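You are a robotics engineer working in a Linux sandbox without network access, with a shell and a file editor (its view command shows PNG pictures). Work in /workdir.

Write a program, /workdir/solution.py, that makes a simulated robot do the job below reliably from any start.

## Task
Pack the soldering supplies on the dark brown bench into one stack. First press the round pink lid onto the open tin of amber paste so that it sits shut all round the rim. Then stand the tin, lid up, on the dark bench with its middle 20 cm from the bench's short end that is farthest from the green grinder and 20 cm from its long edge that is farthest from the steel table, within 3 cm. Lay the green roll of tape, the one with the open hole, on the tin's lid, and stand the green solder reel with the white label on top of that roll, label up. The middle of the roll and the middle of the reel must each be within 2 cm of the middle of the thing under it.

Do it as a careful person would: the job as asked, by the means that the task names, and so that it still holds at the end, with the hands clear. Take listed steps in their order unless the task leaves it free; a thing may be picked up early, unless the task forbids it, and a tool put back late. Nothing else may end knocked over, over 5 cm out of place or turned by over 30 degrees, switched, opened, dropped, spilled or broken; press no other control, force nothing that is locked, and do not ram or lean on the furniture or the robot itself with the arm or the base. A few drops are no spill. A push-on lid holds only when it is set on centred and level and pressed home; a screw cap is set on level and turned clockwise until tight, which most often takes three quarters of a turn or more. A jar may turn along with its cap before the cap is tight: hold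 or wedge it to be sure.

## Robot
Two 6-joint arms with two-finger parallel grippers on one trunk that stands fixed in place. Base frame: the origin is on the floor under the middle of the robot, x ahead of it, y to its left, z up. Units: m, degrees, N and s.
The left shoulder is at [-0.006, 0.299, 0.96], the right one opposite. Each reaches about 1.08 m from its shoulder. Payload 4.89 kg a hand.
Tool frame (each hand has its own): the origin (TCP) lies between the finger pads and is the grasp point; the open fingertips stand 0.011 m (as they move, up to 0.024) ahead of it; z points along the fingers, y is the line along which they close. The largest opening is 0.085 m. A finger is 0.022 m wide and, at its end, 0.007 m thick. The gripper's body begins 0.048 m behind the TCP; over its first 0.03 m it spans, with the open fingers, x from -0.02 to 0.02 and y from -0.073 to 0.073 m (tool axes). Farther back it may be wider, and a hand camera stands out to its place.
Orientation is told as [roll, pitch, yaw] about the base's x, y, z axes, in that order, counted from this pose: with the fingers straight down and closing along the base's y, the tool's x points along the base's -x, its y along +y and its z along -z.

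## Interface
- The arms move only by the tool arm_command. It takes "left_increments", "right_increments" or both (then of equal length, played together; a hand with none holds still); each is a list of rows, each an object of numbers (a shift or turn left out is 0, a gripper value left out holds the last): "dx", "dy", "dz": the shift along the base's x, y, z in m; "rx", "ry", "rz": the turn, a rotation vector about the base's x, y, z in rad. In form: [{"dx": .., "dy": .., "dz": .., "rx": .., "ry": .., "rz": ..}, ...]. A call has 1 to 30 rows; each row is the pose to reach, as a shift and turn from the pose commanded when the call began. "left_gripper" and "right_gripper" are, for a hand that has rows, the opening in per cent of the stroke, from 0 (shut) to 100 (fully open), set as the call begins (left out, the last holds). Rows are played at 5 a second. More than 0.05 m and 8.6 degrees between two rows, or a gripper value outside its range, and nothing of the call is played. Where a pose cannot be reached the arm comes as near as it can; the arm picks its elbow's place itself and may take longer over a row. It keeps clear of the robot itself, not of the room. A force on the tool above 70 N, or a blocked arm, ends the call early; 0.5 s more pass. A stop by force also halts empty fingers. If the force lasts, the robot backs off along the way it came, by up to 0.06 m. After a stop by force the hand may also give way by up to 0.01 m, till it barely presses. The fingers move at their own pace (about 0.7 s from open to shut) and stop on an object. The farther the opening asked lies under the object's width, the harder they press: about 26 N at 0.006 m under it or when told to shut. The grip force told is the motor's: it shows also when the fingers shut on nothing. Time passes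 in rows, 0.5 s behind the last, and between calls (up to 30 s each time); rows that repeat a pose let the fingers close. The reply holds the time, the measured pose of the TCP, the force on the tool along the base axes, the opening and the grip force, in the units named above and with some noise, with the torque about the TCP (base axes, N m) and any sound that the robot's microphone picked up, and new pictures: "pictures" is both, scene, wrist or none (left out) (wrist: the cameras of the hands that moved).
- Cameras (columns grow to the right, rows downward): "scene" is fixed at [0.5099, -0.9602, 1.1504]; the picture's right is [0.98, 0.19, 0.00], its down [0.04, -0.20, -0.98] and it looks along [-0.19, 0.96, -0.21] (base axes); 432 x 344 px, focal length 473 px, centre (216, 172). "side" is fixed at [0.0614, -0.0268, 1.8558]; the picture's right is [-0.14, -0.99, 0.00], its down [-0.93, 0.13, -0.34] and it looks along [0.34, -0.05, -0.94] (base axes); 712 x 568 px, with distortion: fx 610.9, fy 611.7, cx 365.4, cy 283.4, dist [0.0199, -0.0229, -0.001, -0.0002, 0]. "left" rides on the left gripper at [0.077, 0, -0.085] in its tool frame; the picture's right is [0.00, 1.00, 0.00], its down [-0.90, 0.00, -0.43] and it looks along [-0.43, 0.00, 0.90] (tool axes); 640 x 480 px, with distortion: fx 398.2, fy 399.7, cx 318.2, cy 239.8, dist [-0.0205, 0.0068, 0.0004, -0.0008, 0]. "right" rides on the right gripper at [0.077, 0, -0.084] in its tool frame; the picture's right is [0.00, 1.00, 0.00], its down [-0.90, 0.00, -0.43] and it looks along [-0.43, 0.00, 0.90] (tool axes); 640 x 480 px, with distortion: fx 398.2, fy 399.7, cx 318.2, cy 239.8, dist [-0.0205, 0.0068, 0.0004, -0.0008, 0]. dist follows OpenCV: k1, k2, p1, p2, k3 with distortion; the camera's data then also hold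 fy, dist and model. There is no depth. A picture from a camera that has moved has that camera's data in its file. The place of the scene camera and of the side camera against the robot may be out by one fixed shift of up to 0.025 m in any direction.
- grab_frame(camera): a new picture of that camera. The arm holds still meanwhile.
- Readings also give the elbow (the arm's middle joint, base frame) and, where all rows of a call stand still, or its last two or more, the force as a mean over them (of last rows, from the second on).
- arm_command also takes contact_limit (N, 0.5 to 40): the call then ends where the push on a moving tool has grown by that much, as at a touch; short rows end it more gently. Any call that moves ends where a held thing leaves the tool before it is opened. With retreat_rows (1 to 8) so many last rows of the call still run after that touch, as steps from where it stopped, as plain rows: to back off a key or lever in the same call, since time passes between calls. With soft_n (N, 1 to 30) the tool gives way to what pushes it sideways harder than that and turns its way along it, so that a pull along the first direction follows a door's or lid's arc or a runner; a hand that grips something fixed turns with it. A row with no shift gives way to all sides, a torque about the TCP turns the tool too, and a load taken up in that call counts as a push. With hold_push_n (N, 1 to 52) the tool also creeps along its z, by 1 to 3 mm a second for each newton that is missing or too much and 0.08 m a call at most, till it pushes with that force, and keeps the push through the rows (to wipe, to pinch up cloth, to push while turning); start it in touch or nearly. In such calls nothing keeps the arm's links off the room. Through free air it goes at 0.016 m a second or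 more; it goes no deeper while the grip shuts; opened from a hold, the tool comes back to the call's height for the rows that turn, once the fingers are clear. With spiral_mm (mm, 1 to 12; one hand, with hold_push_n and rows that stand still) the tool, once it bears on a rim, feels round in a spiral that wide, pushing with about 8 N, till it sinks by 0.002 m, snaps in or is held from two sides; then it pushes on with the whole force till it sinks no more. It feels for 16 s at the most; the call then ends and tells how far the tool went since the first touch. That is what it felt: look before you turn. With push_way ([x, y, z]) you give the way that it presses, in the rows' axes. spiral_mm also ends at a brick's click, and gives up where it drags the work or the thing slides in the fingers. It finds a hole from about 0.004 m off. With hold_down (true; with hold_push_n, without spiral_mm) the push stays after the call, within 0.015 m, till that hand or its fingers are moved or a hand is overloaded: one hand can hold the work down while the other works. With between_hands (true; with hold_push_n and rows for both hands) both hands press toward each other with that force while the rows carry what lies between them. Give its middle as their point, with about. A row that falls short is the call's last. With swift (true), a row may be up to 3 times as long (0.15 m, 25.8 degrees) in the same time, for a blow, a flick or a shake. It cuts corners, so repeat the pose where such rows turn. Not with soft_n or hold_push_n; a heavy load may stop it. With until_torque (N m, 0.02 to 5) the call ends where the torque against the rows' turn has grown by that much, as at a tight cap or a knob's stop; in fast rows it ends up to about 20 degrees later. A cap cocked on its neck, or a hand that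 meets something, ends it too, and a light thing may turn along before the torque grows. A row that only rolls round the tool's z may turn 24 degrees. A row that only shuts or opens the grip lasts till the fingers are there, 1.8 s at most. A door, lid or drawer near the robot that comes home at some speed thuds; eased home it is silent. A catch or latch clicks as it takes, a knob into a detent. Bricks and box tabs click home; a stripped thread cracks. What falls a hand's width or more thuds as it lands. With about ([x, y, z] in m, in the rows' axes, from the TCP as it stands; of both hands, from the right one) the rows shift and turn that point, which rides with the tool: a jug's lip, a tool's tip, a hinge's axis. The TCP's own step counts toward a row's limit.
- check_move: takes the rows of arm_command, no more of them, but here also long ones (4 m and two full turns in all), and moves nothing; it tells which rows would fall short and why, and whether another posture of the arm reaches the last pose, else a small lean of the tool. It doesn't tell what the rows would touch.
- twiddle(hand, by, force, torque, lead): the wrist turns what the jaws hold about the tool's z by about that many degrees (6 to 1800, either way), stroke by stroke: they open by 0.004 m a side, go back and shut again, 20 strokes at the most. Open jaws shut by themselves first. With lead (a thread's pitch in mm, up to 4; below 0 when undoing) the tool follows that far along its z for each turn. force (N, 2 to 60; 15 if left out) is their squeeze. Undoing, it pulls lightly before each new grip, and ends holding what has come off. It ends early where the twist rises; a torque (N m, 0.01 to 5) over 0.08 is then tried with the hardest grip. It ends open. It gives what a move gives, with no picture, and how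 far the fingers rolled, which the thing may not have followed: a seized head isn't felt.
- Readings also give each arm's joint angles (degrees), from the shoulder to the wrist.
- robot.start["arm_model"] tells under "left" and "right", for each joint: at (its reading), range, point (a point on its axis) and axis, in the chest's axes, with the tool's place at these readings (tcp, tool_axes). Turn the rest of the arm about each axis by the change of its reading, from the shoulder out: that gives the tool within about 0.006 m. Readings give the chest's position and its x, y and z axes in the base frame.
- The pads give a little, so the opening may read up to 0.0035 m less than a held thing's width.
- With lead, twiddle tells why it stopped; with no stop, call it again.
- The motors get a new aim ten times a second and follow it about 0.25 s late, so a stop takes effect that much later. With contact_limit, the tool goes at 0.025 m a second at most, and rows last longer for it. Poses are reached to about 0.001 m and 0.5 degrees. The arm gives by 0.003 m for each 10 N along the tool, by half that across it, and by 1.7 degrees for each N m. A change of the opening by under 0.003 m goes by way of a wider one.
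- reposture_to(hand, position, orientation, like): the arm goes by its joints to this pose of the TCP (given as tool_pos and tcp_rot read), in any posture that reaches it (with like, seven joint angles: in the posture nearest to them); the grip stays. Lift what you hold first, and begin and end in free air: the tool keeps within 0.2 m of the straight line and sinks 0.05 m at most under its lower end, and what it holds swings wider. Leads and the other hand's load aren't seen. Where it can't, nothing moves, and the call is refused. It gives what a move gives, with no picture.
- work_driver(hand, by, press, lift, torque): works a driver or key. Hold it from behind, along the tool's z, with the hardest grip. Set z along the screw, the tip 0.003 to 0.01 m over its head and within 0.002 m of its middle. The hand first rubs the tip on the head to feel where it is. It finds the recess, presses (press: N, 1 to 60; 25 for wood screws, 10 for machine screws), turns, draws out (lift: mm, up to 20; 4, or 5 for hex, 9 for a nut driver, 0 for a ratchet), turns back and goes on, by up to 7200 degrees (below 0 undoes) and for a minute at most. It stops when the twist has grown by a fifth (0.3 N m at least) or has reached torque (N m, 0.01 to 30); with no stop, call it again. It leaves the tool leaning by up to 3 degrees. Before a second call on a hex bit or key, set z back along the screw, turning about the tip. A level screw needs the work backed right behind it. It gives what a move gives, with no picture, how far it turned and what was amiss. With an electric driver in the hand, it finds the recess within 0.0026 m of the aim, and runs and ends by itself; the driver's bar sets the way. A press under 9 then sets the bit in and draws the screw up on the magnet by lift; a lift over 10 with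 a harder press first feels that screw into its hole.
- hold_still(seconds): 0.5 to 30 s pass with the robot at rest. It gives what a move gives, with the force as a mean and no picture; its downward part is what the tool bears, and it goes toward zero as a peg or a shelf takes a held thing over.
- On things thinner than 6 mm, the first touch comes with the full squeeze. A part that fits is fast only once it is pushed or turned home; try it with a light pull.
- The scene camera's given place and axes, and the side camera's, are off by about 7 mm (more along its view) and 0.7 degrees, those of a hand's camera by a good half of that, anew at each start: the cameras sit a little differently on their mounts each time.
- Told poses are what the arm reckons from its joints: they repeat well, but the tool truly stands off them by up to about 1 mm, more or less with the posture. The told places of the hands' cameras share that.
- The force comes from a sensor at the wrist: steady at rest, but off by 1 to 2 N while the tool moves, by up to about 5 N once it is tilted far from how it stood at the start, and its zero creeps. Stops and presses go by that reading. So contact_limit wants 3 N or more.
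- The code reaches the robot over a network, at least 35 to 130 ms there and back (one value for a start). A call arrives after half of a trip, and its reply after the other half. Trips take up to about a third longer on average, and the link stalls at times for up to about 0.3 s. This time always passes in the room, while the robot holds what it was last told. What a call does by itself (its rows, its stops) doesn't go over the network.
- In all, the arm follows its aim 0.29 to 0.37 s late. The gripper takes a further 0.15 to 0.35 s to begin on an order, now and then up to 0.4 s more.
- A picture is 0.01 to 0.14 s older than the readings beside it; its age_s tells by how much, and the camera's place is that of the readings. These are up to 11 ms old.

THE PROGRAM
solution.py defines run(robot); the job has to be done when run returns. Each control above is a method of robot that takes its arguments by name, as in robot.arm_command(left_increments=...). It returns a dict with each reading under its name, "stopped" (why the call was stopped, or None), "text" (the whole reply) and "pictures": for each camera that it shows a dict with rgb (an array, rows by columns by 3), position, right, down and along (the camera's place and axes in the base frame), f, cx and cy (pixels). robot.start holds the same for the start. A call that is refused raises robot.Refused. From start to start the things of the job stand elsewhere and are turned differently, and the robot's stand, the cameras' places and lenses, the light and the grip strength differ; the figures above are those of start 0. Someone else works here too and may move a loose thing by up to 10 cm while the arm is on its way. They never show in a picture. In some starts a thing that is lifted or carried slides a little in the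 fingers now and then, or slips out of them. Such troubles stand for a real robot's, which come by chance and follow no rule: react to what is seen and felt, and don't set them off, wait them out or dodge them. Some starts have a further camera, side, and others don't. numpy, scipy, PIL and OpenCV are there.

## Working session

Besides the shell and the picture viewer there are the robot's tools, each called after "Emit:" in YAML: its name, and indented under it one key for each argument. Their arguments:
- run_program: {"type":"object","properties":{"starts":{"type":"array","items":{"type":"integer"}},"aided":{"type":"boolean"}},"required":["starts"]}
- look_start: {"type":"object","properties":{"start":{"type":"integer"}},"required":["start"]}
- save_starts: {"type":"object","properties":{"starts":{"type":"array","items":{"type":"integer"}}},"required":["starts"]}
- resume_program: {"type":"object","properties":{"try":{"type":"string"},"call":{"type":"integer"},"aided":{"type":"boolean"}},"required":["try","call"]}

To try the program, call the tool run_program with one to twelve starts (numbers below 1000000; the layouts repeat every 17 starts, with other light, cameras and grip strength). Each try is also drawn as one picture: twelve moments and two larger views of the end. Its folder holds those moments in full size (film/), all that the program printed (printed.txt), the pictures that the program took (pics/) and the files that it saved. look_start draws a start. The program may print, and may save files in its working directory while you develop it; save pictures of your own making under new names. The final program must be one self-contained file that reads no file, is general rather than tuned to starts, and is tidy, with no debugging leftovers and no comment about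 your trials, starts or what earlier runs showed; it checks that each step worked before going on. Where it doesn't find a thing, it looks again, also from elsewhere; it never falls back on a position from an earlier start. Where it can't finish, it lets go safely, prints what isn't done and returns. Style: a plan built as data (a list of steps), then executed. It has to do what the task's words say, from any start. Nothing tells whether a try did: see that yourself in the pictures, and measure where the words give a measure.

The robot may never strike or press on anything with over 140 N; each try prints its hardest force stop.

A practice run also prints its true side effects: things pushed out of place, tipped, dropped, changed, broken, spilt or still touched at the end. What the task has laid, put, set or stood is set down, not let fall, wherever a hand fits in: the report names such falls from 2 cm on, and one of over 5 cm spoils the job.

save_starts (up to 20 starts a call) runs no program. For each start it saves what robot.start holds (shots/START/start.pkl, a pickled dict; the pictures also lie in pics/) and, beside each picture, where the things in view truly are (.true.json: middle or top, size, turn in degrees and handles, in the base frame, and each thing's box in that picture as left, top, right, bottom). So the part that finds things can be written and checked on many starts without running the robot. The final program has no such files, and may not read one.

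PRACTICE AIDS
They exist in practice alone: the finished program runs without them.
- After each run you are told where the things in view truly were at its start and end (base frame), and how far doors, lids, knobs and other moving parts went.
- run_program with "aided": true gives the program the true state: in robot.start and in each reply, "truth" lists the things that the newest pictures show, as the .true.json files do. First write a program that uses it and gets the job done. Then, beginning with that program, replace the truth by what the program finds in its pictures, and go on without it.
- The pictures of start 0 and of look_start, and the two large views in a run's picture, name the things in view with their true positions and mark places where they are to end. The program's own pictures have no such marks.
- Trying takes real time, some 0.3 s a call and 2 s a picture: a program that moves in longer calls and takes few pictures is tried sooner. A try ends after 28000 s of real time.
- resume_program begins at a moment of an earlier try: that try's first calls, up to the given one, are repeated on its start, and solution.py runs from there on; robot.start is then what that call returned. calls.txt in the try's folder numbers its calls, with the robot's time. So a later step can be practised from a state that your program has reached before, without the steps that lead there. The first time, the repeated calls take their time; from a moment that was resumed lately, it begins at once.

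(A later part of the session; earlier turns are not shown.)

```bash
cd /workdir && ls && cat build.sh && wc -l src/* && cat src/e_job.py src/f_plan.py
```

```text
build.sh
dbg.py
e1.py
e2.py
e3.py
e4.py
e5.py
e6.py
e7.py
e8.py
e9.py
ed.py
inj.py
judge.py
lib0.py
lib1.py
mont.py
old
pics
pics.py
runs
scen.py
shots
solution.py
src
start0
summ.py
t1.py
t10.py
t11.py
t12.py
t13.py
t2.py
t3.py
t4.py
t5.py
t6.py
t7.py
t8.py
t9.py
tv.py
v
#!/bin/sh
cd /workdir; cat src/a_head.py src/b_view.py src/c_bench.py src/d_arm.py src/e_job.py src/f_plan.py > solution.py
for f in "$@"; do cat $f >> solution.py; done
python -c "compile(open('solution.py').read(),'s','exec')"
  154 src/a_head.py
  256 src/b_view.py
   74 src/c_bench.py
  102 src/d_arm.py
  606 src/e_job.py
   54 src/f_plan.py
 1246 total
# ---------------------------------------------------------------- the work

TRAVEL_HEIGHT = 0.11   # of an empty hand's TCP over the bench, at the least
CARRY_HEIGHT = 0.04    # of a carried thing's foot: over the other supplies, yet no long fall
CARRY_STEP = 0.02      # from row to row, with a thing in the hand
LOAD_ROOM = 0.066      # the radius that a load needs, with the fingers round it
YAWS = np.arange(-120, 121, 5)  # that the wrists allow anywhere over the bench
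LOOKOUTS = ((0.42, 0.2), (0.62, 0.2), (0.62, -0.12), (0.42, -0.12))  # y toward the arm's side

# Shifts of a route's halfway pose that are tried for getting round things.
DETOURS = 0.04 * np.array([(x, y, 0, 0, 0, 0) for x in range(-4, 5) for y in range(-4, 5)])

# Views that calibrate a camera: the thing's top in the tool frame, and the hand's yaw and pitch.
CALIBRATION_VIEWS = (((0.02, 0, 0.20), 0, 0), ((0, 0.07, 0.18), -80, 0), ((0.02, 0, 0.10), -80, 0),
                     ((0, 0, 0.12), 0, 20), ((0.02, 0, 0.10), 90, 0), ((0, -0.07, 0.18), 90, 0))


class Job:
    """What is known of the things, and the skills that the plan's steps are made of."""

    def __init__(self, robot):
        readings = dict(robot.start)
        self.arm, self.idle = Arm(robot, "left", readings), Arm(robot, "right", readings)
        self.bench = Bench()
        self.places = dict.fromkeys((TIN, LID, TAPE, REEL))  # where each was last seen, or None
        self.wire = np.zeros(2)  # the way in which the reel's loose end points
        self.view = None         # the newest
        self.bumps = []          # poses at which the open fingers met something
        self.load = None
        self.spot = None

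    # ------------------------------------------------------------ the two arms

    def over_the_top(self, pose):
        """Corners of a way to the pose that first rises clear of all that is on the bench."""
        here = self.arm.pose
        short = self.bench.z + TRAVEL_HEIGHT - here[2]
        return [raised(here, short), pose] if short > 0.003 else [pose]

    def travel(self, poses):
        """Take the empty hand to the first of the poses that it can reach, if any."""
        for pose in poses:
            pose = raised(pose, max(0.0, self.bench.z + TRAVEL_HEIGHT - pose[2]))
            if self.arm.can_pass(*self.over_the_top(pose)):
                self.arm.go(*self.over_the_top(pose))
                return True
        return False

    def first_in_reach(self, poses):
        """The first of the poses to which the hand can come down from above."""
        for pose in poses:
            if self.arm.can_pass(*self.over_the_top(raised(pose, 0.1)), pose):
                return pose
        raise Setback(f"the {self.arm.name} hand cannot get there")

    def park(self):
        self.arm.go(*self.over_the_top(np.r_[0.45, 0.45 * self.arm.side, 1.3, 0, 0, 0]))

    def change_arms(self):
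        self.park()
        self.arm, self.idle = self.idle, self.arm

    def reaches(self, place):
        """Whether the working hand has room to work at a place, turned either way."""
        poses = [np.r_[place[:2], self.bench.z + TRAVEL_HEIGHT + 0.06, 0, 0, yaw]
                 for yaw in (-60, 60)]
        return all(self.arm.can_pass(*self.over_the_top(pose), raised(pose, -0.155))
                   for pose in poses)

    def take_arm_for(self, *places):
        """Make an arm that reaches all the places the working one; tell whether there is one."""
        if all(map(self.reaches, places)):
            return True
        self.change_arms()
        return all(map(self.reaches, places))

    # ------------------------------------------------------------ looking

    def level(self, kind):
        """How high the thing's foot is over the bench."""
        return self.places[kind].top[2] - kind.height - self.bench.z

    def note_shut(self, shut):
        """Go on with the lid and the tin as one thing, or as two."""
        if shut and LID in self.places:
            self.places[SHUT_TIN] = self.places.pop(LID)
            del self.places[TIN]
        elif not shut and SHUT_TIN in self.places:
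            self.places.update({LID: self.places.pop(SHUT_TIN), TIN: None})

    def look(self, kinds=None, view=None):
        """Take a picture and note where it shows the things; return those that it shows."""
        view = self.view = view or self.arm.view(self.bench.z)
        levels = (0, SHUT_TIN.height, SHUT_TIN.height + TAPE.height)
        if not self.bench.z_seen:
            levels = (0, -0.05, 0.05, -0.1)
        found = {kind: view.find(kind, self.bench.z + np.array(levels))
                 for kind in kinds or self.places}
        found = {kind: disc for kind, disc in found.items() if disc}
        self.places.update(found)
        if found and not self.bench.z_seen:
            self.bench.z += min(map(self.level, found))
            self.bench.z_seen = True
        wire = view.wire_direction(found[REEL]) if REEL in found else None
        if wire is not None:
            self.wire = wire
        if self.bench.z_seen and not self.load:
            for kind, disc in self.places.items():
                view = view.without(kind, disc, self.wire) if disc else view
            self.bench.paint(view)
        return found

    def look_down_on(self, xy, distance=0.28):
        """Look at a place from as straight above as the arm allows; None if it can't."""
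        point = at_height(xy, self.bench.z)
        poses = (pose_with(point, CAMERA + distance * share * CAMERA_AIM, yaw, pitch)
                 for share, pitch in ((1, 25), (0.85, 20), (0.85, 10), (0.85, 0), (0.7, 0))
                 for yaw in (0, -60 * self.arm.side))
        return self.look() if self.travel(poses) else None

    def sweep(self):
        """Look over the whole bench, then again with the other hand; yield what each look finds."""
        for _ in range(2):
            for x, y in LOOKOUTS:
                found = self.look_down_on((x, y * self.arm.side), 0.55)
                if found is not None:
                    yield found
            self.change_arms()

    def survey(self):
        """Clear one arm away, and look till the bench and all the things are known."""
        self.change_arms()
        for count, _ in enumerate(self.sweep(), 1):
            if self.bench.corner is None and self.bench.z_seen:
                self.bench.find_corner(self.view)
            if count >= len(LOOKOUTS) and all(self.places.values()):
                return

    def locate(self, kind):
        """Look closely at a thing where it was last seen, and search for it if it is gone."""
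        for distance in (0.28, 0.42) if self.places[kind] else ():
            if kind in (self.look_down_on(self.places[kind].xy, distance) or ()):
                break
        else:
            if not any(kind in found for found in self.sweep()):
                self.places[kind] = None
                raise Setback(f"the {kind.name} is nowhere to be seen")
        if norm(self.view.pos - self.places[kind].top) > 0.3:
            self.look_down_on(self.places[kind].xy)
        if kind is SHUT_TIN and self.arm.mount is not None and self.level(kind) < -0.012:
            self.note_shut(False)
            raise Setback("the lid has come off")
        return self.places[kind]

    def calibrate(self, kind):
        """Find how the camera truly sits on the hand, from views all round one thing."""
        top, sightings = self.locate(kind).top, []
        for in_tool, yaw, pitch in CALIBRATION_VIEWS:
            poses = (pose_with(top, in_tool, yaw * share, pitch * share) for share in (1, 0.6))
            if self.travel(poses):
                view = self.arm.view(self.bench.z)
                disc = view.find(kind, [top[2] - kind.height])
                if disc and norm(disc.xy - top[:2]) < 0.025:
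                    sightings.append((view, disc))
        fit = fit_mount(kind, sightings) if len(sightings) >= 4 else None
        if fit is None:
            raise Setback(f"the views of the {kind.name} do not agree")
        self.arm.mount, self.places[kind].top = fit
        if self.idle.mount is None:
            self.bench.z += self.level(kind)

    def find_spot(self, from_edges):
        """The place at those distances from the short end and the long edge, seen twice alike."""
        earlier = self.bench.corner
        for _ in self.sweep():
            if self.bench.find_corner(self.view):
                if earlier is not None and norm(self.bench.corner - earlier) < 0.03:
                    return self.bench.corner + np.array(from_edges) @ self.bench.inward
                earlier = self.bench.corner
        raise Setback("the bench's corner cannot be made out")

    def inspect_stack(self):
        """Look at the stack afresh, and forget the place of what is no longer in it."""
        if self.spot is None:
            return
        found = self.look_down_on(self.spot)
        if found is None:
            raise Setback("the hand cannot get a view of the stack")
        for kind in (REEL, TAPE, SHUT_TIN):
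            disc = self.places.get(kind)
            if not disc or kind in found or norm(disc.xy - self.spot) > 0.05:
                continue
            if not any(other in found for other in self.lying_on(kind)):
                self.places[kind] = None
                continue
            # A covered thing is known by what it holds up, and the lid by its rim besides.
            rim = kind is SHUT_TIN and self.view.measure(kind, disc.top, fixed_z=True)
            found[kind] = self.places[kind] = rim or disc

    # ------------------------------------------------------------ room to work

    def heights(self, but):
        """A map layer of how high things stand on the bench, but for one of them."""
        clutter = (self.bench.clutter & self.bench.surface).astype(np.uint8)
        layer = np.zeros(clutter.shape)
        for kind, disc in self.places.items():
            if disc:
                off = map_distance(disc.xy) - kind.radius
                for reach in np.arange(kind.radius, WIRE_REACH, CELL) if kind is REEL else ():
                    off = np.minimum(off, map_distance(disc.xy + reach * self.wire) - CELL)
                clutter[off < 0.004] = 0
                if kind is not but:
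                    layer = np.maximum(layer, (off < 0) * (disc.top[2] - self.bench.z))
        clutter = cv2.morphologyEx(clutter, cv2.MORPH_CLOSE, ring(0, 0.025))
        bulk = cv2.morphologyEx(clutter, cv2.MORPH_OPEN, ring(0, 0.008))
        return np.maximum.reduce([layer, clutter * CORD_HEIGHT, bulk * CLUTTER_HEIGHT])

    def bare_room(self, but):
        """A map layer of the distance from all that is not known to be bare bench."""
        return room_around((self.heights(but) > 0) | ~self.bench.surface | (self.bench.slant > 1))

    def room_by_yaw(self, kind, foot):
        """For each of YAWS, the room around a hand that grips a thing with its foot there."""
        heights = self.heights(but=kind)
        tcp = foot[2] + kind.height + kind.grip - self.bench.z
        gap = min(STROKE / 2, kind.radius + 0.008)
        # Fingers, knuckles and camera: their extent along the heading and across, and underside.
        parts = (((-0.011, 0.011), (gap, gap + 0.011), tcp - 0.018),
                 ((-0.016, 0.016), (gap, gap + 0.028), tcp + 0.018),
                 ((-0.1, -0.055), (0, 0.025), tcp + 0.055))
        room = np.full(len(YAWS), 0.025)
        ahead, left = heading(YAWS)[:, None], heading(YAWS + 90)[:, None]
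        for along, across, underside in parts:
            a, b = np.array([(a, side * b) for a in np.linspace(*along, 5)
                             for b in np.linspace(*across, 4) for side in (-1, 1)]).T[..., None]
            layer = room_around(heights > max(underside, 0.001))
            room = np.minimum(room, on_map(layer, foot[:2] + a * ahead + b * left).min(1))
        return room

    def best_yaws(self, room):
        """The better half of YAWS by their room; of equals, the one nearest the hand's first."""
        return YAWS[np.argsort(2e-5 * abs(YAWS - self.arm.pose[5]) - room)][:len(YAWS) // 2]

    def carry_heights(self):
        """A map layer of the height over the bench at which the load's foot passes safely."""
        heights = cv2.dilate(self.heights(but=self.load.kind), ring(0, LOAD_ROOM))
        return np.maximum(heights + 0.008, CARRY_HEIGHT)

    def free_place(self, kind, near, margin=0.045):
        """A bare place for a thing, not far from near and away from the tin's spot."""
        room = np.minimum(self.bare_room(but=kind), kind.radius + margin)
        if self.spot is not None:
            room = np.minimum(room, map_distance(self.spot) - SHUT_TIN.radius)
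        stretch = np.maximum(map_distance(MIDDLE) - 0.15, 0)
        return map_peak(10 * room - map_distance(near) - 2 * stretch)

    def lying_on(self, kind):
        """The things that rest on a thing."""
        lower = self.places[kind]
        return [other for other, disc in self.places.items()
                if disc and norm(disc.xy - lower.xy) < kind.radius + other.radius - 0.008
                and disc.top[2] > lower.top[2] + other.height / 2]

    def in_the_way(self, kind, foot, base):
        """The things that take up room which a thing needs with its foot there, on the base."""
        return [other for other, disc in self.places.items()
                if disc and other not in (kind, base) and disc.top[2] > foot[2] - 0.003
                and norm(disc.xy - foot[:2]) < kind.radius + other.radius + 0.006]

    # ------------------------------------------------------------ picking up

    def grip_pose(self, kind):
        """The pose in which the hand can best grip a thing, where it was last seen."""
        disc = self.places[kind]
        room = self.room_by_yaw(kind, disc.top - kind.height * UP)
        if kind is REEL and self.wire.any():
            room = np.minimum(room, (kind.radius + 0.008) * abs(heading(YAWS) @ self.wire) - 0.011)
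        # The fingers close across a lean, and keep off places at which they met something.
        room -= 0.1 * abs(heading(YAWS + 90) @ disc.normal[:2])
        for bump in self.bumps:
            if norm(bump[:2] - disc.xy) < 0.01:
                room -= 0.03 * (abs(heading(YAWS) @ heading(bump[5])) > 0.85)
< truncated lines 337-383 >
...--------------------------------------------------- carrying

    def haul(self, *corners, step=CARRY_STEP, **options):
        """Move with the load, and notice if it is lost."""
        try:
            self.arm.go(*corners, step=step, **options)
        finally:
            self.check_grip()

    def check_grip(self):
        kind = self.load.kind
        if not self.arm.grips(kind):
            self.part_with_load()
            raise Setback(f"the {kind.name} slipped out of the fingers")

    def part_with_load(self):
        load, self.load = self.load, None
        self.places[load.kind] = load.disc(self.arm.pose)
        if load.kind is REEL:
            self.wire = (axes_of(self.arm.pose) @ load.wire)[:2]

    def route(self, pose):
        """Poses that take the load to the pose: low, round other things or else over them."""
        here = self.arm.pose
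        crowding = 1 + 200 * np.maximum(LOAD_ROOM - self.bare_room(but=self.load.kind), 0)

        def cost(corner):
            return sum(norm((end - corner)[:2]) * on_map(crowding, np.linspace(corner, end)).mean()
                       for end in (here, pose))

        halfway = (here + pose) / 2
        corners = sorted(halfway + DETOURS, key=cost)[:5]
        corner = next((corner for corner in corners if self.arm.can_pass(corner, pose)), halfway)
        poses = np.array([here] + between(here, [corner, pose], CARRY_STEP))
        needed = ndimage.maximum_filter1d(on_map(self.carry_heights(), poses), 3)
        needed += self.bench.z + self.load.kind.height + self.load.top[2]
        poses[:, 2] = np.maximum(poses[:, 2], needed)
        return poses

    def check_load(self):
        """See how the thing sits in the fingers now; return the view without it."""
        view, load = self.arm.view(self.bench.z), self.load
        pose = self.arm.pose
        self.check_grip()
        seen = view.follow(load.kind, load.disc(pose))
        if not seen:
            raise Setback(f"the {load.kind.name} cannot be made out in the fingers")
        load.top, load.normal = (seen.top - pose[:3]) @ axes_of(pose), seen.normal @ axes_of(pose)
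        if load.normal[2] > -math.cos(math.radians(20)):
            raise Setback(f"the {load.kind.name} hangs askew in the fingers")
        return view.without(load.kind, seen)

    # ------------------------------------------------------------ putting down

    def bring_over(self, foot, base=None):
        """Bring the load level and just over a point of the bench, or over the base thing.

        The hand stops first with its camera over that point, to see what is there now.
        """
        load = self.load
        gap = max(0.012, self.bench.z + CARRY_HEIGHT - foot[2])

        def lookout(yaw):
            return load.pose_for(foot + at_height(CAMERA[0] * heading(yaw), gap), yaw)

        stops = foot[:2] + CAMERA[0] * heading(YAWS)
        effort = np.linalg.norm(stops - self.arm.pose[:2], axis=1) / 30
        effort += on_map(self.carry_heights(), stops) / 8
        yaws = self.best_yaws(self.room_by_yaw(load.kind, foot) - effort)
        yaw = next((yaw for yaw in yaws if self.arm.can_pass(
            raised(lookout(yaw), 0.04), load.pose_for(foot, yaw))), None)
        if yaw is None:
            raise Setback(f"the hand cannot bring the {load.kind.name} to its place")
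        self.haul(*self.route(lookout(yaw)))
        found = self.look([kind for kind in self.places if kind is not load.kind],
                          self.check_load())
        if base:
            if base not in found or norm(found[base].top - foot) > 0.012:
                raise Setback(f"the {base.name} is not where it was")
            foot = found[base].top
        if self.in_the_way(load.kind, foot, base):
            raise Setback(f"there is no room for the {load.kind.name}")
        # A loose end draws a thing's middle its way, so the body goes a little the other way.
        foot = foot - 0.004 * at_height(axes_of(self.arm.pose) @ load.wire, 0)
        self.haul(*self.route(load.pose_for(foot + gap * UP, yaw)))
        self.haul(load.pose_for(foot + 0.008 * UP, yaw), step=0.005, contact_limit=6)
        self.check_load()
        self.haul(load.pose_for(foot + 0.006 * UP, yaw), step=0.003,
                  within=0.0004 if load.kind is LID else 0.0015)
        return foot

    def touch_down(self, z):
        """Lower the load till it rests on something, likely at z; return how high its top is."""
        arm = self.arm
        for _ in range(2):
            arm.feel_down(arm.pose[2] - (self.load.disc(arm.pose).top[2] - self.bench.z) - 0.003)
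            self.check_grip()
            top = self.load.disc(arm.pose).top[2]
            if top - self.load.kind.height < z + 0.004:
                break
        return top

    def let_go(self):
        """Open the fingers where they are, if they hold something, and draw back."""
        arm = self.arm
        if arm.squeezes and arm.opening > 0.005:
            arm.set_opening(arm.opening + 0.016)
        if self.load:
            self.part_with_load()
        if arm.pose[2] < self.bench.z + TRAVEL_HEIGHT - 0.01:
            arm.move(backed_off(arm.pose, 0.02), step=0.005)
            arm.move(backed_off(arm.pose, 0.08), step=0.03)
        if arm.opening < STROKE - 0.002:
            arm.set_opening(STROKE)

    def put_on_bench(self):
        """Set the load, if any, down on the bench under it. That also tells if the lid is on."""
        if not self.load:
            return
        kind, top = self.load.kind, self.touch_down(self.bench.z)
        level = self.load.disc(self.arm.pose).tilt < 5
        self.let_go()
        if kind in (LID, SHUT_TIN) and level:
            self.note_shut(abs(top - self.bench.z - SHUT_TIN.height) < 0.008)

    def set_aside(self, kind, near):
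        if not self.take_arm_for(self.places[kind].xy):
            raise Setback(f"no hand reaches the {kind.name}")
        if self.arm.mount is None:
            self.calibrate(kind)
        self.locate(kind)
        self.pick_up(kind)
        self.bring_over(at_height(self.free_place(kind, near), self.bench.z))
        self.put_on_bench()

    def carry_clear(self):
        """Take the load, if there is one, over the nearest bare place."""
        if self.load:
            place = self.free_place(self.load.kind, self.arm.pose)
            self.haul(*self.route(np.r_[place, self.bench.z, self.arm.pose[3:]]))

    def fetch(self, kind, base=None):
        """Pick up a thing and bring it just over the base thing, or else over the tin's spot."""
        def foot():
            return self.places[base].top if base else at_height(self.spot, self.bench.z)

        for thing in filter(None, (kind, base)):
            if not self.places[thing]:
                self.locate(thing)
        for other in self.lying_on(kind):
            self.set_aside(other, self.places[other].xy)
        if not self.take_arm_for(self.places[kind].xy, foot()):
            self.set_aside(kind, MIDDLE)
            raise Setback(f"the {kind.name} has to go from one hand to the other")
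        if self.arm.mount is None:
            self.calibrate(base if base is TIN and not self.lying_on(TIN) else kind)
        self.locate(kind)
        if base and not self.lying_on(base):
            expected = foot()
            if norm(self.locate(base).top - expected) > 0.015:
                raise Setback(f"the {base.name} is not where it was")
        for other in self.in_the_way(kind, foot(), base):
            self.set_aside(other, self.places[other].xy)
            raise Setback(f"the {other.name} was in the way")
        self.pick_up(kind)
        return self.bring_over(foot(), base)

    # ------------------------------------------------------------ a reel that fell over

    def right_reel(self):
        """If the reel is missed because it fell over, give it a turn toward standing."""
        def patch():
            view = self.view.without(replace(TAPE, radius=0.035), self.places[TAPE])
            return view.green_patch(self.bench.z + 0.035)

        if self.places[REEL] or not self.places[TAPE]:
            return
        rough = next(filter(None, (patch() for _ in self.sweep())), None)
        if self.places[REEL] or not rough or not self.take_arm_for(rough[0]):
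            return
        self.look_down_on(rough[0])
        if self.places[REEL] or not patch():
            return
        xy, width, axis = patch()
        if width > 0.046:
            # From its head it goes onto its side, with the loose end upward.
            foot = at_height(xy, self.bench.z)
            wire = self.view.wire_direction(Disc(foot + 0.006 * UP, UP))
            self.places[REEL] = Disc(foot + REEL.height * UP, UP)
            self.wire = np.zeros(2) if wire is None else wire
            room = self.room_by_yaw(REEL, foot) + 0.03 * heading(YAWS) @ self.wire
            self.turn_over(UPTURNED_REEL, xy, self.best_yaws(room), 40, (0, -35))
        else:
            # From its side it is leant so far that it sinks onto its foot.
            yaw = axis % 180 - 90
            label_side = self.label_direction(xy, axis) @ heading(yaw + 90)
            self.turn_over(LYING_REEL, xy, [yaw], 0, (45 * round(label_side), 0))

    def label_direction(self, xy, axis):
        """The way in which the label of the lying reel faces, from a slanting look at one end."""
        yaw = (axis + 90) % 180 - 90
        face = at_height(xy - heading(yaw) * REEL.height / 2, self.bench.z + 0.038)
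        if not self.travel([pose_with(face, CAMERA + 0.22 * CAMERA_AIM, yaw, -10)]):
            raise Setback("the hand cannot get a view of the reel's end")
        points = face + np.linspace(-0.01, 0.01)[:, None] * at_height(heading(yaw + 90), 0)
        colours, _ = self.arm.view(self.bench.z).colours(points[None])
        return heading(yaw) if colours["green"].mean() > 0.7 else -heading(yaw)

    def turn_over(self, kind, xy, yaws, pitch, end_lean):
        """Grip the reel with that pitch, and set it down on the bare bench with another lean."""
        arm, disc = self.arm, Disc(at_height(xy, self.bench.z + kind.height), UP)
        grip = self.first_in_reach(np.r_[disc.top + kind.grip * UP, 0, pitch, yaw] for yaw in yaws)
        place = at_height(self.free_place(REEL, xy, margin=0.1), grip[2] + 0.03)
        end = self.first_in_reach(np.r_[place, end_lean, yaw]
                                  for yaw in self.best_yaws(-abs(YAWS - grip[5])))
        arm.set_opening(2 * kind.radius + 0.022)
        arm.go(*self.over_the_top(raised(grip, 0.1)), raised(grip, 0.06))
        try:
            self.straddle(kind, grip[2])
            self.places[REEL] = None
            self.take_hold(kind, disc)
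            self.haul(*self.route(np.r_[place, grip[3:5], end[5]]), end)
            self.touch_down(self.bench.z + kind.height)
        finally:
            self.let_go()
            self.places[REEL] = self.places.pop(kind, None)

    # ------------------------------------------------------------ the steps and their checks

    def press_on(self, thing, onto):
        """Set the lid on the tin and press till it snaps: in the grip, else with shut fingers."""
        self.touch_down(self.fetch(thing, onto)[2])
        arm = self.arm
        snapped = "snap" in arm.feel_down(arm.pose[2] - 0.008, force=20, step=0.0005)["text"]
        self.let_go()
        lid = self.locate(thing)
        if abs(self.level(thing) - onto.height) > 0.005 or lid.tilt > 3:
            raise Setback("the lid does not lie level on the tin")
        if not snapped:
            snapped = self.push_down(lid)
        self.note_shut(snapped)
        if not snapped:
            raise Setback("the lid did not snap shut")

    def push_down(self, lid):
        """Press on the lid's middle with the shut fingertips; tell whether it snapped."""
        arm = self.arm
        arm.set_opening(0)
        arm.go(*self.over_the_top(np.r_[lid.top + 0.1 * UP, 0, 0, 0]))
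        arm.go(np.r_[lid.top + 0.032 * UP, 0, 0, 0], step=0.02, within=0.001)
        snapped = "snap" in arm.feel_down(lid.top[2] + 0.01, force=25)["text"]
        self.let_go()
        return snapped

    def is_shut(self, thing, onto):
        return SHUT_TIN in self.places

    def stand_on_spot(self, thing, from_edges):
        if self.spot is None:
            self.spot = self.find_spot(from_edges)
        self.fetch(thing)
        self.put_on_bench()
        self.inspect_stack()

    def is_on_spot(self, thing, from_edges):
        disc = self.places.get(thing)
        return bool(disc and self.spot is not None and norm(disc.xy - self.spot) < 0.02
                    and abs(self.level(thing)) < 0.01)

    def lay_on(self, thing, onto):
        self.touch_down(self.fetch(thing, onto)[2])
        self.let_go()
        self.inspect_stack()

    def lies_on(self, thing, onto):
        upper, lower = self.places.get(thing), self.places.get(onto)
        return bool(upper and lower and norm(upper.xy - lower.xy) < 0.01 and upper.tilt < 5
                    and abs(upper.top[2] - thing.height - lower.top[2]) < 0.008)
# ---------------------------------------------------------------- the plan

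@dataclass(frozen=True)
class Step:
    words: str
    action: Callable
    check: Callable
    thing: Kind
    where: object  # the thing under it, or its distances from the short end and the long edge


PLAN = [
    Step("press the lid onto the tin", Job.press_on, Job.is_shut, LID, TIN),
    Step("stand the tin on its spot", Job.stand_on_spot, Job.is_on_spot, SHUT_TIN, (0.20, 0.20)),
    Step("lay the tape on the lid", Job.lay_on, Job.lies_on, TAPE, SHUT_TIN),
    Step("stand the reel on the tape", Job.lay_on, Job.lies_on, REEL, TAPE),
]
ATTEMPTS = 10  # at each step

# After a setback: set a held thing down in safety, clear the hand, and see to what has fallen.
RECOVERY = [Job.carry_clear, Job.put_on_bench, Job.let_go, Job.inspect_stack, Job.right_reel]


def open_steps(job):
    """The steps from the first one whose check fails."""
    done = [step.check(job, step.thing, step.where) for step in PLAN] + [False]
    return PLAN[done.index(False):]


def attempt(action, *arguments):
    """Carry out an action; tell whether it went through."""
    try:
        action(*arguments)
        return True
    except Exception as trouble:  # also a refused call: the hand must never be left as it is
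        print(f"{type(trouble).__name__}: {trouble}")
        return False


def run(robot):
    job, attempts = Job(robot), Counter()
    attempt(job.survey)
    while (steps := open_steps(job)) and attempts[steps[0]] < ATTEMPTS:
        step = steps[0]
        attempts[step] += 1
        print(f"Step: {step.words}")
        if not attempt(step.action, job, step.thing, step.where):
            for action in RECOVERY:
                attempt(action, job)
    attempt(job.park)
    for step in steps:
        print(f"Not done: {step.words}")
    if not steps:
        print("The stack is done.")
```

```bash
cd /workdir && cat src/a_head.py src/b_view.py
```

```text
"""Pack the soldering supplies into one stack: lid on tin, tin to its spot, tape, reel.

The things are found with the hand cameras alone. Each is round and of a known size, so one
picture gives its place in space; a hand's camera is calibrated on the spot before that hand
grips anything. The steps are listed in PLAN, near the end of the file. Lengths are in m,
angles in degrees and forces in N, all in the base frame. A pose is the TCP's x, y, z, roll,
pitch and yaw.
"""
import copy
import math
from collections import Counter
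from collections.abc import Callable
from dataclasses import dataclass, replace

import cv2
import numpy as np
from scipy import ndimage
from scipy.optimize import least_squares
from scipy.spatial.transform import Rotation


# ---------------------------------------------------------------- the things

@dataclass(frozen=True)
class Kind:
    """A round thing: its size, where it is gripped and how it shows from above."""
    name: str
    radius: float
    height: float
    grip: float     # height of the TCP over its top when it is gripped
    circle: float   # radius of the sharp circle on its top face by which it is measured
    channel: int    # the colour channel in which that circle shows best
    ridge: bool     # the circle is a bright line, not the edge of a bright area
    pattern: tuple  # rings (from, to, colour, share of that colour; 0 for none of it)


TIN = Kind("open tin", 0.038, 0.020, 0.001, 0.03725, 2, True,
           ((0, 0.030, "amber", 0.9), (0.042, 0.047, "amber", 0)))
LID = Kind("lid", 0.040, 0.004, 0.0085, 0.0385, 1, False,
           ((0, 0.024, "maroon", 0.35), (0.031, 0.037, "pale", 0.9), (0.043, 0.047, "pale", 0)))
SHUT_TIN = replace(LID, name="shut tin", height=TIN.height + LID.height, grip=-0.003)
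TAPE = Kind("tape", 0.031, 0.019, 0.003, 0.0205, 0, False,
            ((0, 0.015, "green", 0), (0.017, 0.021, "amber", 0.4), (0.023, 0.029, "green", 0.95)))
REEL = Kind("reel", 0.028, 0.032, -0.006, 0.020, 0, False,
            ((0, 0.016, "pale", 0.9), (0.022, 0.027, "green", 0.85)))

# A reel that fell over is gripped across its upper flange, or else across its two faces.
UPTURNED_REEL = replace(REEL, name="upturned reel", grip=-0.002)
LYING_REEL = replace(REEL, name="lying reel", radius=0.016, height=0.056, grip=-0.014)

WIRE_REACH = 0.06      # the loose end of the solder stands out this far from the reel's axis
CLUTTER_HEIGHT = 0.07  # taken for whatever else is on the bench,
CORD_HEIGHT = 0.03     # unless it is as thin as a cord

STROKE = 0.085
FINGERTIPS = 0.011    # how far the open fingertips stand ahead of the TCP
CAMERA = np.array([0.077, 0.0, -0.085])       # a hand camera's nominal place in the tool frame
CAMERA_AIM = np.array([-0.43, 0.0, 0.903])    # and the way it looks


class Setback(Exception):
    """Something went wrong that a fresh attempt may mend."""


# ---------------------------------------------------------------- geometry

UP = np.array([0.0, 0.0, 1.0])
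HAND_DOWN = np.diag([-1.0, 1.0, -1.0])

# The map of the bench: rows run along x, columns along y.
CELL = 0.002
MAP_X = np.arange(0.1, 1.0, CELL)
MAP_Y = np.arange(-0.6, 0.6, CELL)
MAP = np.stack(np.meshgrid(MAP_X, MAP_Y, indexing="ij"), -1)
MIDDLE = np.array([0.45, 0.0])  # where both hands reach well


def norm(v):
    return float(np.linalg.norm(v))


def at_height(xy, z):
    """Points with the x and y of xy, at height z."""
    xy = np.asarray(xy, float)[..., :2]
    return np.concatenate([xy, np.full(xy.shape[:-1] + (1,), z)], -1)


def heading(angle):
    """The level direction at that angle from the x axis."""
    return np.stack([np.cos(np.radians(angle)), np.sin(np.radians(angle))], -1)


def axes_of(pose):
    return Rotation.from_euler("xyz", pose[3:], degrees=True).as_matrix() @ HAND_DOWN


def pose_with(point, in_tool, yaw, pitch=0.0):
    """The pose that brings a point of the tool frame to a point in space."""
    pose = np.r_[point, 0.0, pitch, yaw]
    pose[:3] -= axes_of(pose) @ in_tool
    return pose


def raised(pose, by):
    return pose + by * np.eye(6)[2]


def backed_off(pose, by):
    """The pose drawn back along the fingers."""
    return pose - by * np.r_[axes_of(pose)[:, 2], 0, 0, 0]


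def between(start, corners, step, turn=7.0):
    """Poses from start through the corners, at most step and turn apart."""
    poses = []
    for end in corners:
        count = math.ceil(max(norm((end - start)[:3]) / step, norm((end - start)[3:]) / turn))
        poses += list(np.linspace(start, end, max(count, 1) + 1)[1:])
        start = end
    return poses


def on_map(layer, xy):
    """The values of a map layer at the points xy."""
    cells = (np.asarray(xy)[..., :2] - MAP[0, 0]) / CELL
    rows, columns = np.moveaxis(np.rint(cells).astype(int), -1, 0)
    return layer[rows.clip(0, len(MAP_X) - 1), columns.clip(0, len(MAP_Y) - 1)]


def map_distance(xy):
    """A map layer of the distance from xy."""
    return np.linalg.norm(MAP - xy[:2], axis=-1)


def map_peak(layer):
    """The point at which a map layer is highest."""
    return MAP[np.unravel_index(layer.argmax(), layer.shape)]


def room_around(taken):
    """A map layer of the distance from the nearest taken cell, negative among them."""
    taken = np.pad(taken, 1, constant_values=False)
    taken[0, 0] = True
    room = ndimage.distance_transform_edt(~taken) - ndimage.distance_transform_edt(taken)
    return room[1:-1, 1:-1] * CELL


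def ring(inner, outer):
    """A kernel of the map's cells between two radii."""
    reach = np.arange(-round(outer / CELL), round(outer / CELL) + 1) * CELL
    radius = np.hypot(reach[:, None], reach)
    return ((radius >= inner) & (radius <= outer)).astype(np.uint8)


# ---------------------------------------------------------------- seeing

SPOKES = np.arange(0, 360, 3)  # the angles at which a circle is traced


@dataclass
class Disc:
    """The top face of a thing: its middle, its normal and the pixels on its circle."""
    top: np.ndarray
    normal: np.ndarray
    pixels: np.ndarray = None

    @property
    def xy(self):
        return self.top[:2]

    @property
    def tilt(self):
        return math.degrees(math.acos(min(1.0, self.normal[2])))


class View:
    """A hand camera's picture, with the pose of the hand that took it."""

    def __init__(self, picture, pose, opening, bench_z, mount=None):
        self.rgb = np.asarray(picture["rgb"], np.float32)
        self.focal = np.array([picture["f"], picture.get("fy", picture["f"])], float)
        self.centre = np.array([picture["cx"], picture["cy"]], float)
        self.dist = np.asarray(picture.get("dist", np.zeros(5)), float)
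        self.tool_pos, self.tool_axes = pose[:3], axes_of(pose)
        told = np.column_stack([picture["right"], picture["down"], picture["along"]])
        self.told_axes = Rotation.from_matrix(told).as_matrix()
        self.told_mount = np.r_[(picture["position"] - self.tool_pos) @ self.tool_axes, 0, 0, 0]
        self.set_mount(self.told_mount if mount is None else mount)
        self.free = np.ones(self.rgb.shape[:2], np.uint8)
        self.hide_fingers(opening, margin=25 if mount is None else 5)
        self.balanced = cv2.GaussianBlur(self.rgb, (0, 0), 0.8) / self.bench_colour(bench_z)

    def set_mount(self, mount):
        """mount: the camera's place in the tool frame, and its turn from the told axes."""
        self.pos = self.tool_pos + self.tool_axes @ mount[:3]
        self.axes = self.told_axes @ Rotation.from_rotvec(mount[3:]).as_matrix()

    def project(self, points):
        """Pixels of points in space; those far outside the view go far outside the picture."""
        local = (points - self.pos) @ self.axes
        x, y = np.moveaxis(local[..., :2] / np.maximum(local[..., 2:], 1e-3), -1, 0)
        k1, k2, p1, p2, k3 = self.dist
        r2 = np.minimum(x * x + y * y, 2.0)
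        gain = 1 + r2 * (k1 + r2 * (k2 + r2 * k3))
        bent = np.stack([x * (gain + 2 * p1 * y) + p2 * (r2 + 2 * x * x),
                         y * (gain + 2 * p2 * x) + p1 * (r2 + 2 * y * y)], -1)
        return np.clip(bent * self.focal + self.centre, -5000, 5000)

    def straighten(self, pixels):
        """The directions of pixels in the camera's own axes."""
        matrix = np.array([[self.focal[0], 0, self.centre[0]],
                           [0, self.focal[1], self.centre[1]], [0, 0, 1]])
        flat = cv2.undistortPoints(pixels.reshape(-1, 1, 2), matrix, self.dist)
        return at_height(flat.reshape(-1, 2), 1.0)

    def hide(self, corners, margin):
        """Leave out the pixels of a convex body, and a margin of pixels around them."""
        outline = cv2.convexHull(self.project(corners).astype(np.int32))
        self.free = self.free.copy()
        cv2.fillConvexPoly(self.free, outline, 0)
        cv2.polylines(self.free, [outline], True, 0, 2 * margin)

    def hide_fingers(self, opening, margin):
        inner = opening / 2
        outline = ((0.018, inner + 0.012), (-0.02, inner + 0.03), (-0.04, 0.075))
        for side in (-1, 1):
            corners = np.array([(x, side * y, z) for x in (-0.014, 0.014)
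                                for z, outer in outline for y in (inner, outer)])
            self.hide(self.tool_pos + corners @ self.tool_axes.T, margin)

    def without(self, kind, disc, wire=(0, 0)):
        """The same view with a thing left out, and the reel's loose end if it points that way."""
        view = copy.copy(self)
        rim = disc.top + kind.radius * spokes_around(disc.normal)
        depth = disc.normal * (kind.height + 0.004)
        view.hide(np.r_[rim, rim - depth], 4)
        if kind is REEL:
            tip = disc.top + WIRE_REACH * at_height(wire, 0)
            view.hide(np.array([disc.top, tip, tip - depth, disc.top - depth]), 4)
        return view

    def sample(self, image, points):
        """The image's values at a grid of points in space, and which of those are in sight."""
        pixels = self.project(points).astype(np.float32)
        return (cv2.remap(image, pixels, None, cv2.INTER_LINEAR, None, cv2.BORDER_REPLICATE),
                cv2.remap(self.free, pixels, None, cv2.INTER_NEAREST) > 0)

    def bench_colour(self, bench_z):
        """The prevailing dull colour ahead of the robot: it stands in for white balance."""
        values, seen = self.sample(self.rgb, at_height(MAP[MAP_X > 0.2][::2, ::2], bench_z))
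        pixels = values[seen] if seen.sum() > 200 else self.rgb.reshape(-1, 3)
        red, green, blue = pixels.T
        dull = (green > 0.68 * red) & (green < 1.1 * red) & (blue > 0.6 * green)
        dull &= (blue < 1.05 * red) & (green > 25)
        if dull.sum() > 100:
            pixels = pixels[dull & (green < 1.5 * np.percentile(green[dull], 30))]
        return np.maximum(np.median(pixels, 0), 1)

    def colours(self, points):
        """Which of the points show each of the things' colours, and which are in sight."""
        values, seen = self.sample(self.balanced, points)
        red, green, blue = np.moveaxis(values, -1, 0)
        return {"green": (green > 1.35 * red) & (green > 1.05 * blue),
                "amber": (green > 1.2) & (blue < 0.95 * green) & (red > 0.85 * green),
                "pale": (green > 1.55) & (blue > 0.95 * green) & (red > 0.65 * green),
                "maroon": (red > 1.25 * green) & (blue > 0.95 * green)}, seen

    def candidates(self, kind, z):
        """Places at height z that have the thing's rings of colour, the best first."""
        colours, seen = self.colours(at_height(MAP, z))
        score = np.ones(seen.shape, np.float32)
        for inner, outer, colour, share in kind.pattern:
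            kernel = ring(inner, outer) / ring(inner, outer).sum()
            sight = cv2.filter2D(seen.astype(np.float32), -1, kernel)
            found = cv2.filter2D((colours[colour] & seen).astype(np.float32), -1, kernel)
            found /= np.maximum(sight, 0.25)
            score *= np.minimum(found / share, 1) if share else 1 - found
        score = cv2.GaussianBlur(score, (0, 0), 1.0)
        peaks = np.argwhere((score > 0.3) & (score == cv2.dilate(score, np.ones((15, 15)))))
        peaks = sorted(map(tuple, peaks), key=lambda cell: -score[cell])
        return [at_height(MAP[cell], z) for cell in peaks[:3]]

    def trace(self, kind, top, normal, span):
        """Pixels on the thing's circle, sought within span of where it is thought to be."""
        spokes = spokes_around(normal)
        step = norm(top - self.pos) / self.focal[0] / 4
        margin = max(16, round(0.0025 / step))
        count = math.ceil(span / step) + margin
        radii = kind.circle + step * np.arange(-count, count + 1)
        plane = np.ascontiguousarray(self.rgb[..., kind.channel])
        profiles, seen = self.sample(plane, top + spokes[:, None] * radii[:, None])
        if kind.ridge:
            width = max(4.0, 0.0006 / step)
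            profiles = ndimage.gaussian_filter1d(profiles, width, 1)
            response = -ndimage.gaussian_filter1d(profiles, width, 1, order=2) * 4 * width ** 2
        else:
            response = -ndimage.gaussian_filter1d(profiles, 3.0, 1, order=1) * 12
        best = response[:, margin:-margin].argmax(1) + margin
        rows = np.arange(len(best))
        before, peak, after = (response[rows, best + k] for k in (-1, 0, 1))
        good = (peak > 6) & (peak >= before) & (peak >= after)
        good &= seen[rows, best - 8] & seen[rows, best + 8]
        shift = 0.5 * (before - after) / np.minimum(before - 2 * peak + after, -1e-6)
        radius = radii[best] + step * shift.clip(-1, 1)
        return self.project(top + spokes * radius[:, None])[good]

    def misses(self, radius, top, normal, directions):
        """By how many pixels the directions pass beside a circle in space."""
        rays = directions @ self.axes.T
        depth = ((top - self.pos) @ normal) / (rays @ normal)
        off = np.linalg.norm(self.pos + rays * depth[:, None] - top, axis=1) - radius
        return off * self.focal[0] / depth

    def measure(self, kind, top, normal=UP, fixed_z=False, tilts=False, span=0.008):
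        """Fit the thing's circle near top. None if the picture doesn't bear it out."""
        def unpack(values):
            lean = np.r_[values[3:], 1.0] if tilts else UP
            return np.r_[values[:2], top[2] if fixed_z else values[2]], lean / norm(lean)

        values = np.r_[top, normal[:2] / normal[2]][:5 if tilts else 2 if fixed_z else 3]
        for reach in (span, span / 2, 0.002):
            pixels = self.trace(kind, *unpack(values), reach)
            if len(pixels) < 30:
                return None
            directions = self.straighten(pixels)
            for scale in (3.0, 0.7):
                fit = least_squares(lambda v: self.misses(kind.circle, *unpack(v), directions),
                                    values, loss="cauchy", f_scale=scale, max_nfev=40,
                                    x_scale=np.r_[1, 1, 1, 30, 30][:len(values)])
                values = fit.x
            middle, lean = unpack(values)
            if norm((middle - top)[:2]) > 0.03 or abs(middle[2] - top[2]) > 0.06 or lean[2] < 0.7:
                return None
        close = abs(fit.fun) < 1.0 + 0.0003 * self.focal[0] / norm(top - self.pos)
        if close.sum() < max(35, 0.5 * len(pixels)):
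            return None
        return Disc(middle, lean, pixels[close])

    def find(self, kind, feet):
        """The thing, wherever it stands in the view with its foot near one of the heights."""
        fits = []
        for foot in feet:
            for top in self.candidates(kind, foot + kind.height):
                level = self.measure(kind, top)
                if level and len(level.pixels) > 0.85 * len(SPOKES):
                    return level
                fits += filter(None, (level, self.measure(kind, top, tilts=True)))
        # A leaning fit has more freedom: it needs most of the circle, and to do clearly better.
        fits = [disc for disc in fits if not disc.tilt or len(disc.pixels) > 0.6 * len(SPOKES)]
        return max(fits, key=lambda disc: len(disc.pixels) * (0.8 if disc.tilt else 1),
                   default=None)

    def follow(self, kind, disc):
        """The thing, however it leans, if it is about where the disc is."""
        seen = self.measure(kind, disc.top, disc.normal, tilts=True)
        seen = seen or self.find(kind, [disc.top[2] - kind.height])
        return seen if seen and norm(seen.top - disc.top) < 0.025 else None

    def wire_direction(self, reel):
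        """The way in which the loose end of the solder points; None if it doesn't show."""
        angles = np.arange(360)
        radii = np.linspace(REEL.radius + 0.008, WIRE_REACH - 0.006, 12)
        points = reel.xy + heading(angles)[:, None] * radii[:, None]
        values, seen = self.sample(self.balanced, at_height(points, reel.top[2] - 0.003))
        bright = values[..., 2] * seen
        ridge = bright - np.maximum(np.roll(bright, 6, 0), np.roll(bright, -6, 0))
        score = np.percentile(ndimage.maximum_filter1d(ridge, 7, 0, mode="wrap"), 25, axis=1)
        score = ndimage.uniform_filter1d(score, 5, mode="wrap")
        return heading(score.argmax()) if score.max() > 0.12 else None

    def green_patch(self, z):
        """The greenest place at height z: its middle, its least width and that width's angle."""
        colours, seen = self.colours(at_height(MAP, z))
        green = colours["green"] & seen & (map_distance(MIDDLE) < 0.45)
        mass = cv2.filter2D(green.astype(np.float32), -1, ring(0, 0.035).astype(np.float32))
        if mass.max() < 40:
            return None
        points = MAP[green & (map_distance(map_peak(mass)) < 0.05)]
        middle, size, angle = cv2.minAreaRect(points.astype(np.float32))
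        return np.array(middle), min(size), angle + 90 * np.argmin(size)


def spokes_around(normal):
    """Directions all round in the plane across a normal that points more or less up."""
    across = np.cross(normal, [1.0, 0, 0])
    across /= norm(across)
    return heading(SPOKES) @ np.array([across, np.cross(normal, across)])


def fit_mount(kind, sightings):
    """A camera's mount and the top of a thing, from (view, disc) pairs; None if they clash."""
    told = np.mean([view.told_mount for view, _ in sightings], 0)
    directions = [view.straighten(disc.pixels) for view, disc in sightings]

    def misses(values):
        for view, _ in sightings:
            view.set_mount(told + values[:6])
        return [view.misses(values[9], values[6:9], UP, rays)
                for (view, _), rays in zip(sightings, directions)]

    def residuals(values):
        return np.concatenate(misses(values) + [values[:6] * 100])

    start = np.r_[np.zeros(6), sightings[0][1].top, kind.circle]
    values = least_squares(residuals, start, loss="soft_l1", f_scale=0.3, x_scale=1e-3).x
    if max(np.median(abs(off)) for off in misses(values)) > 0.9:
        return None
    return told + values[:6], values[6:9]
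```

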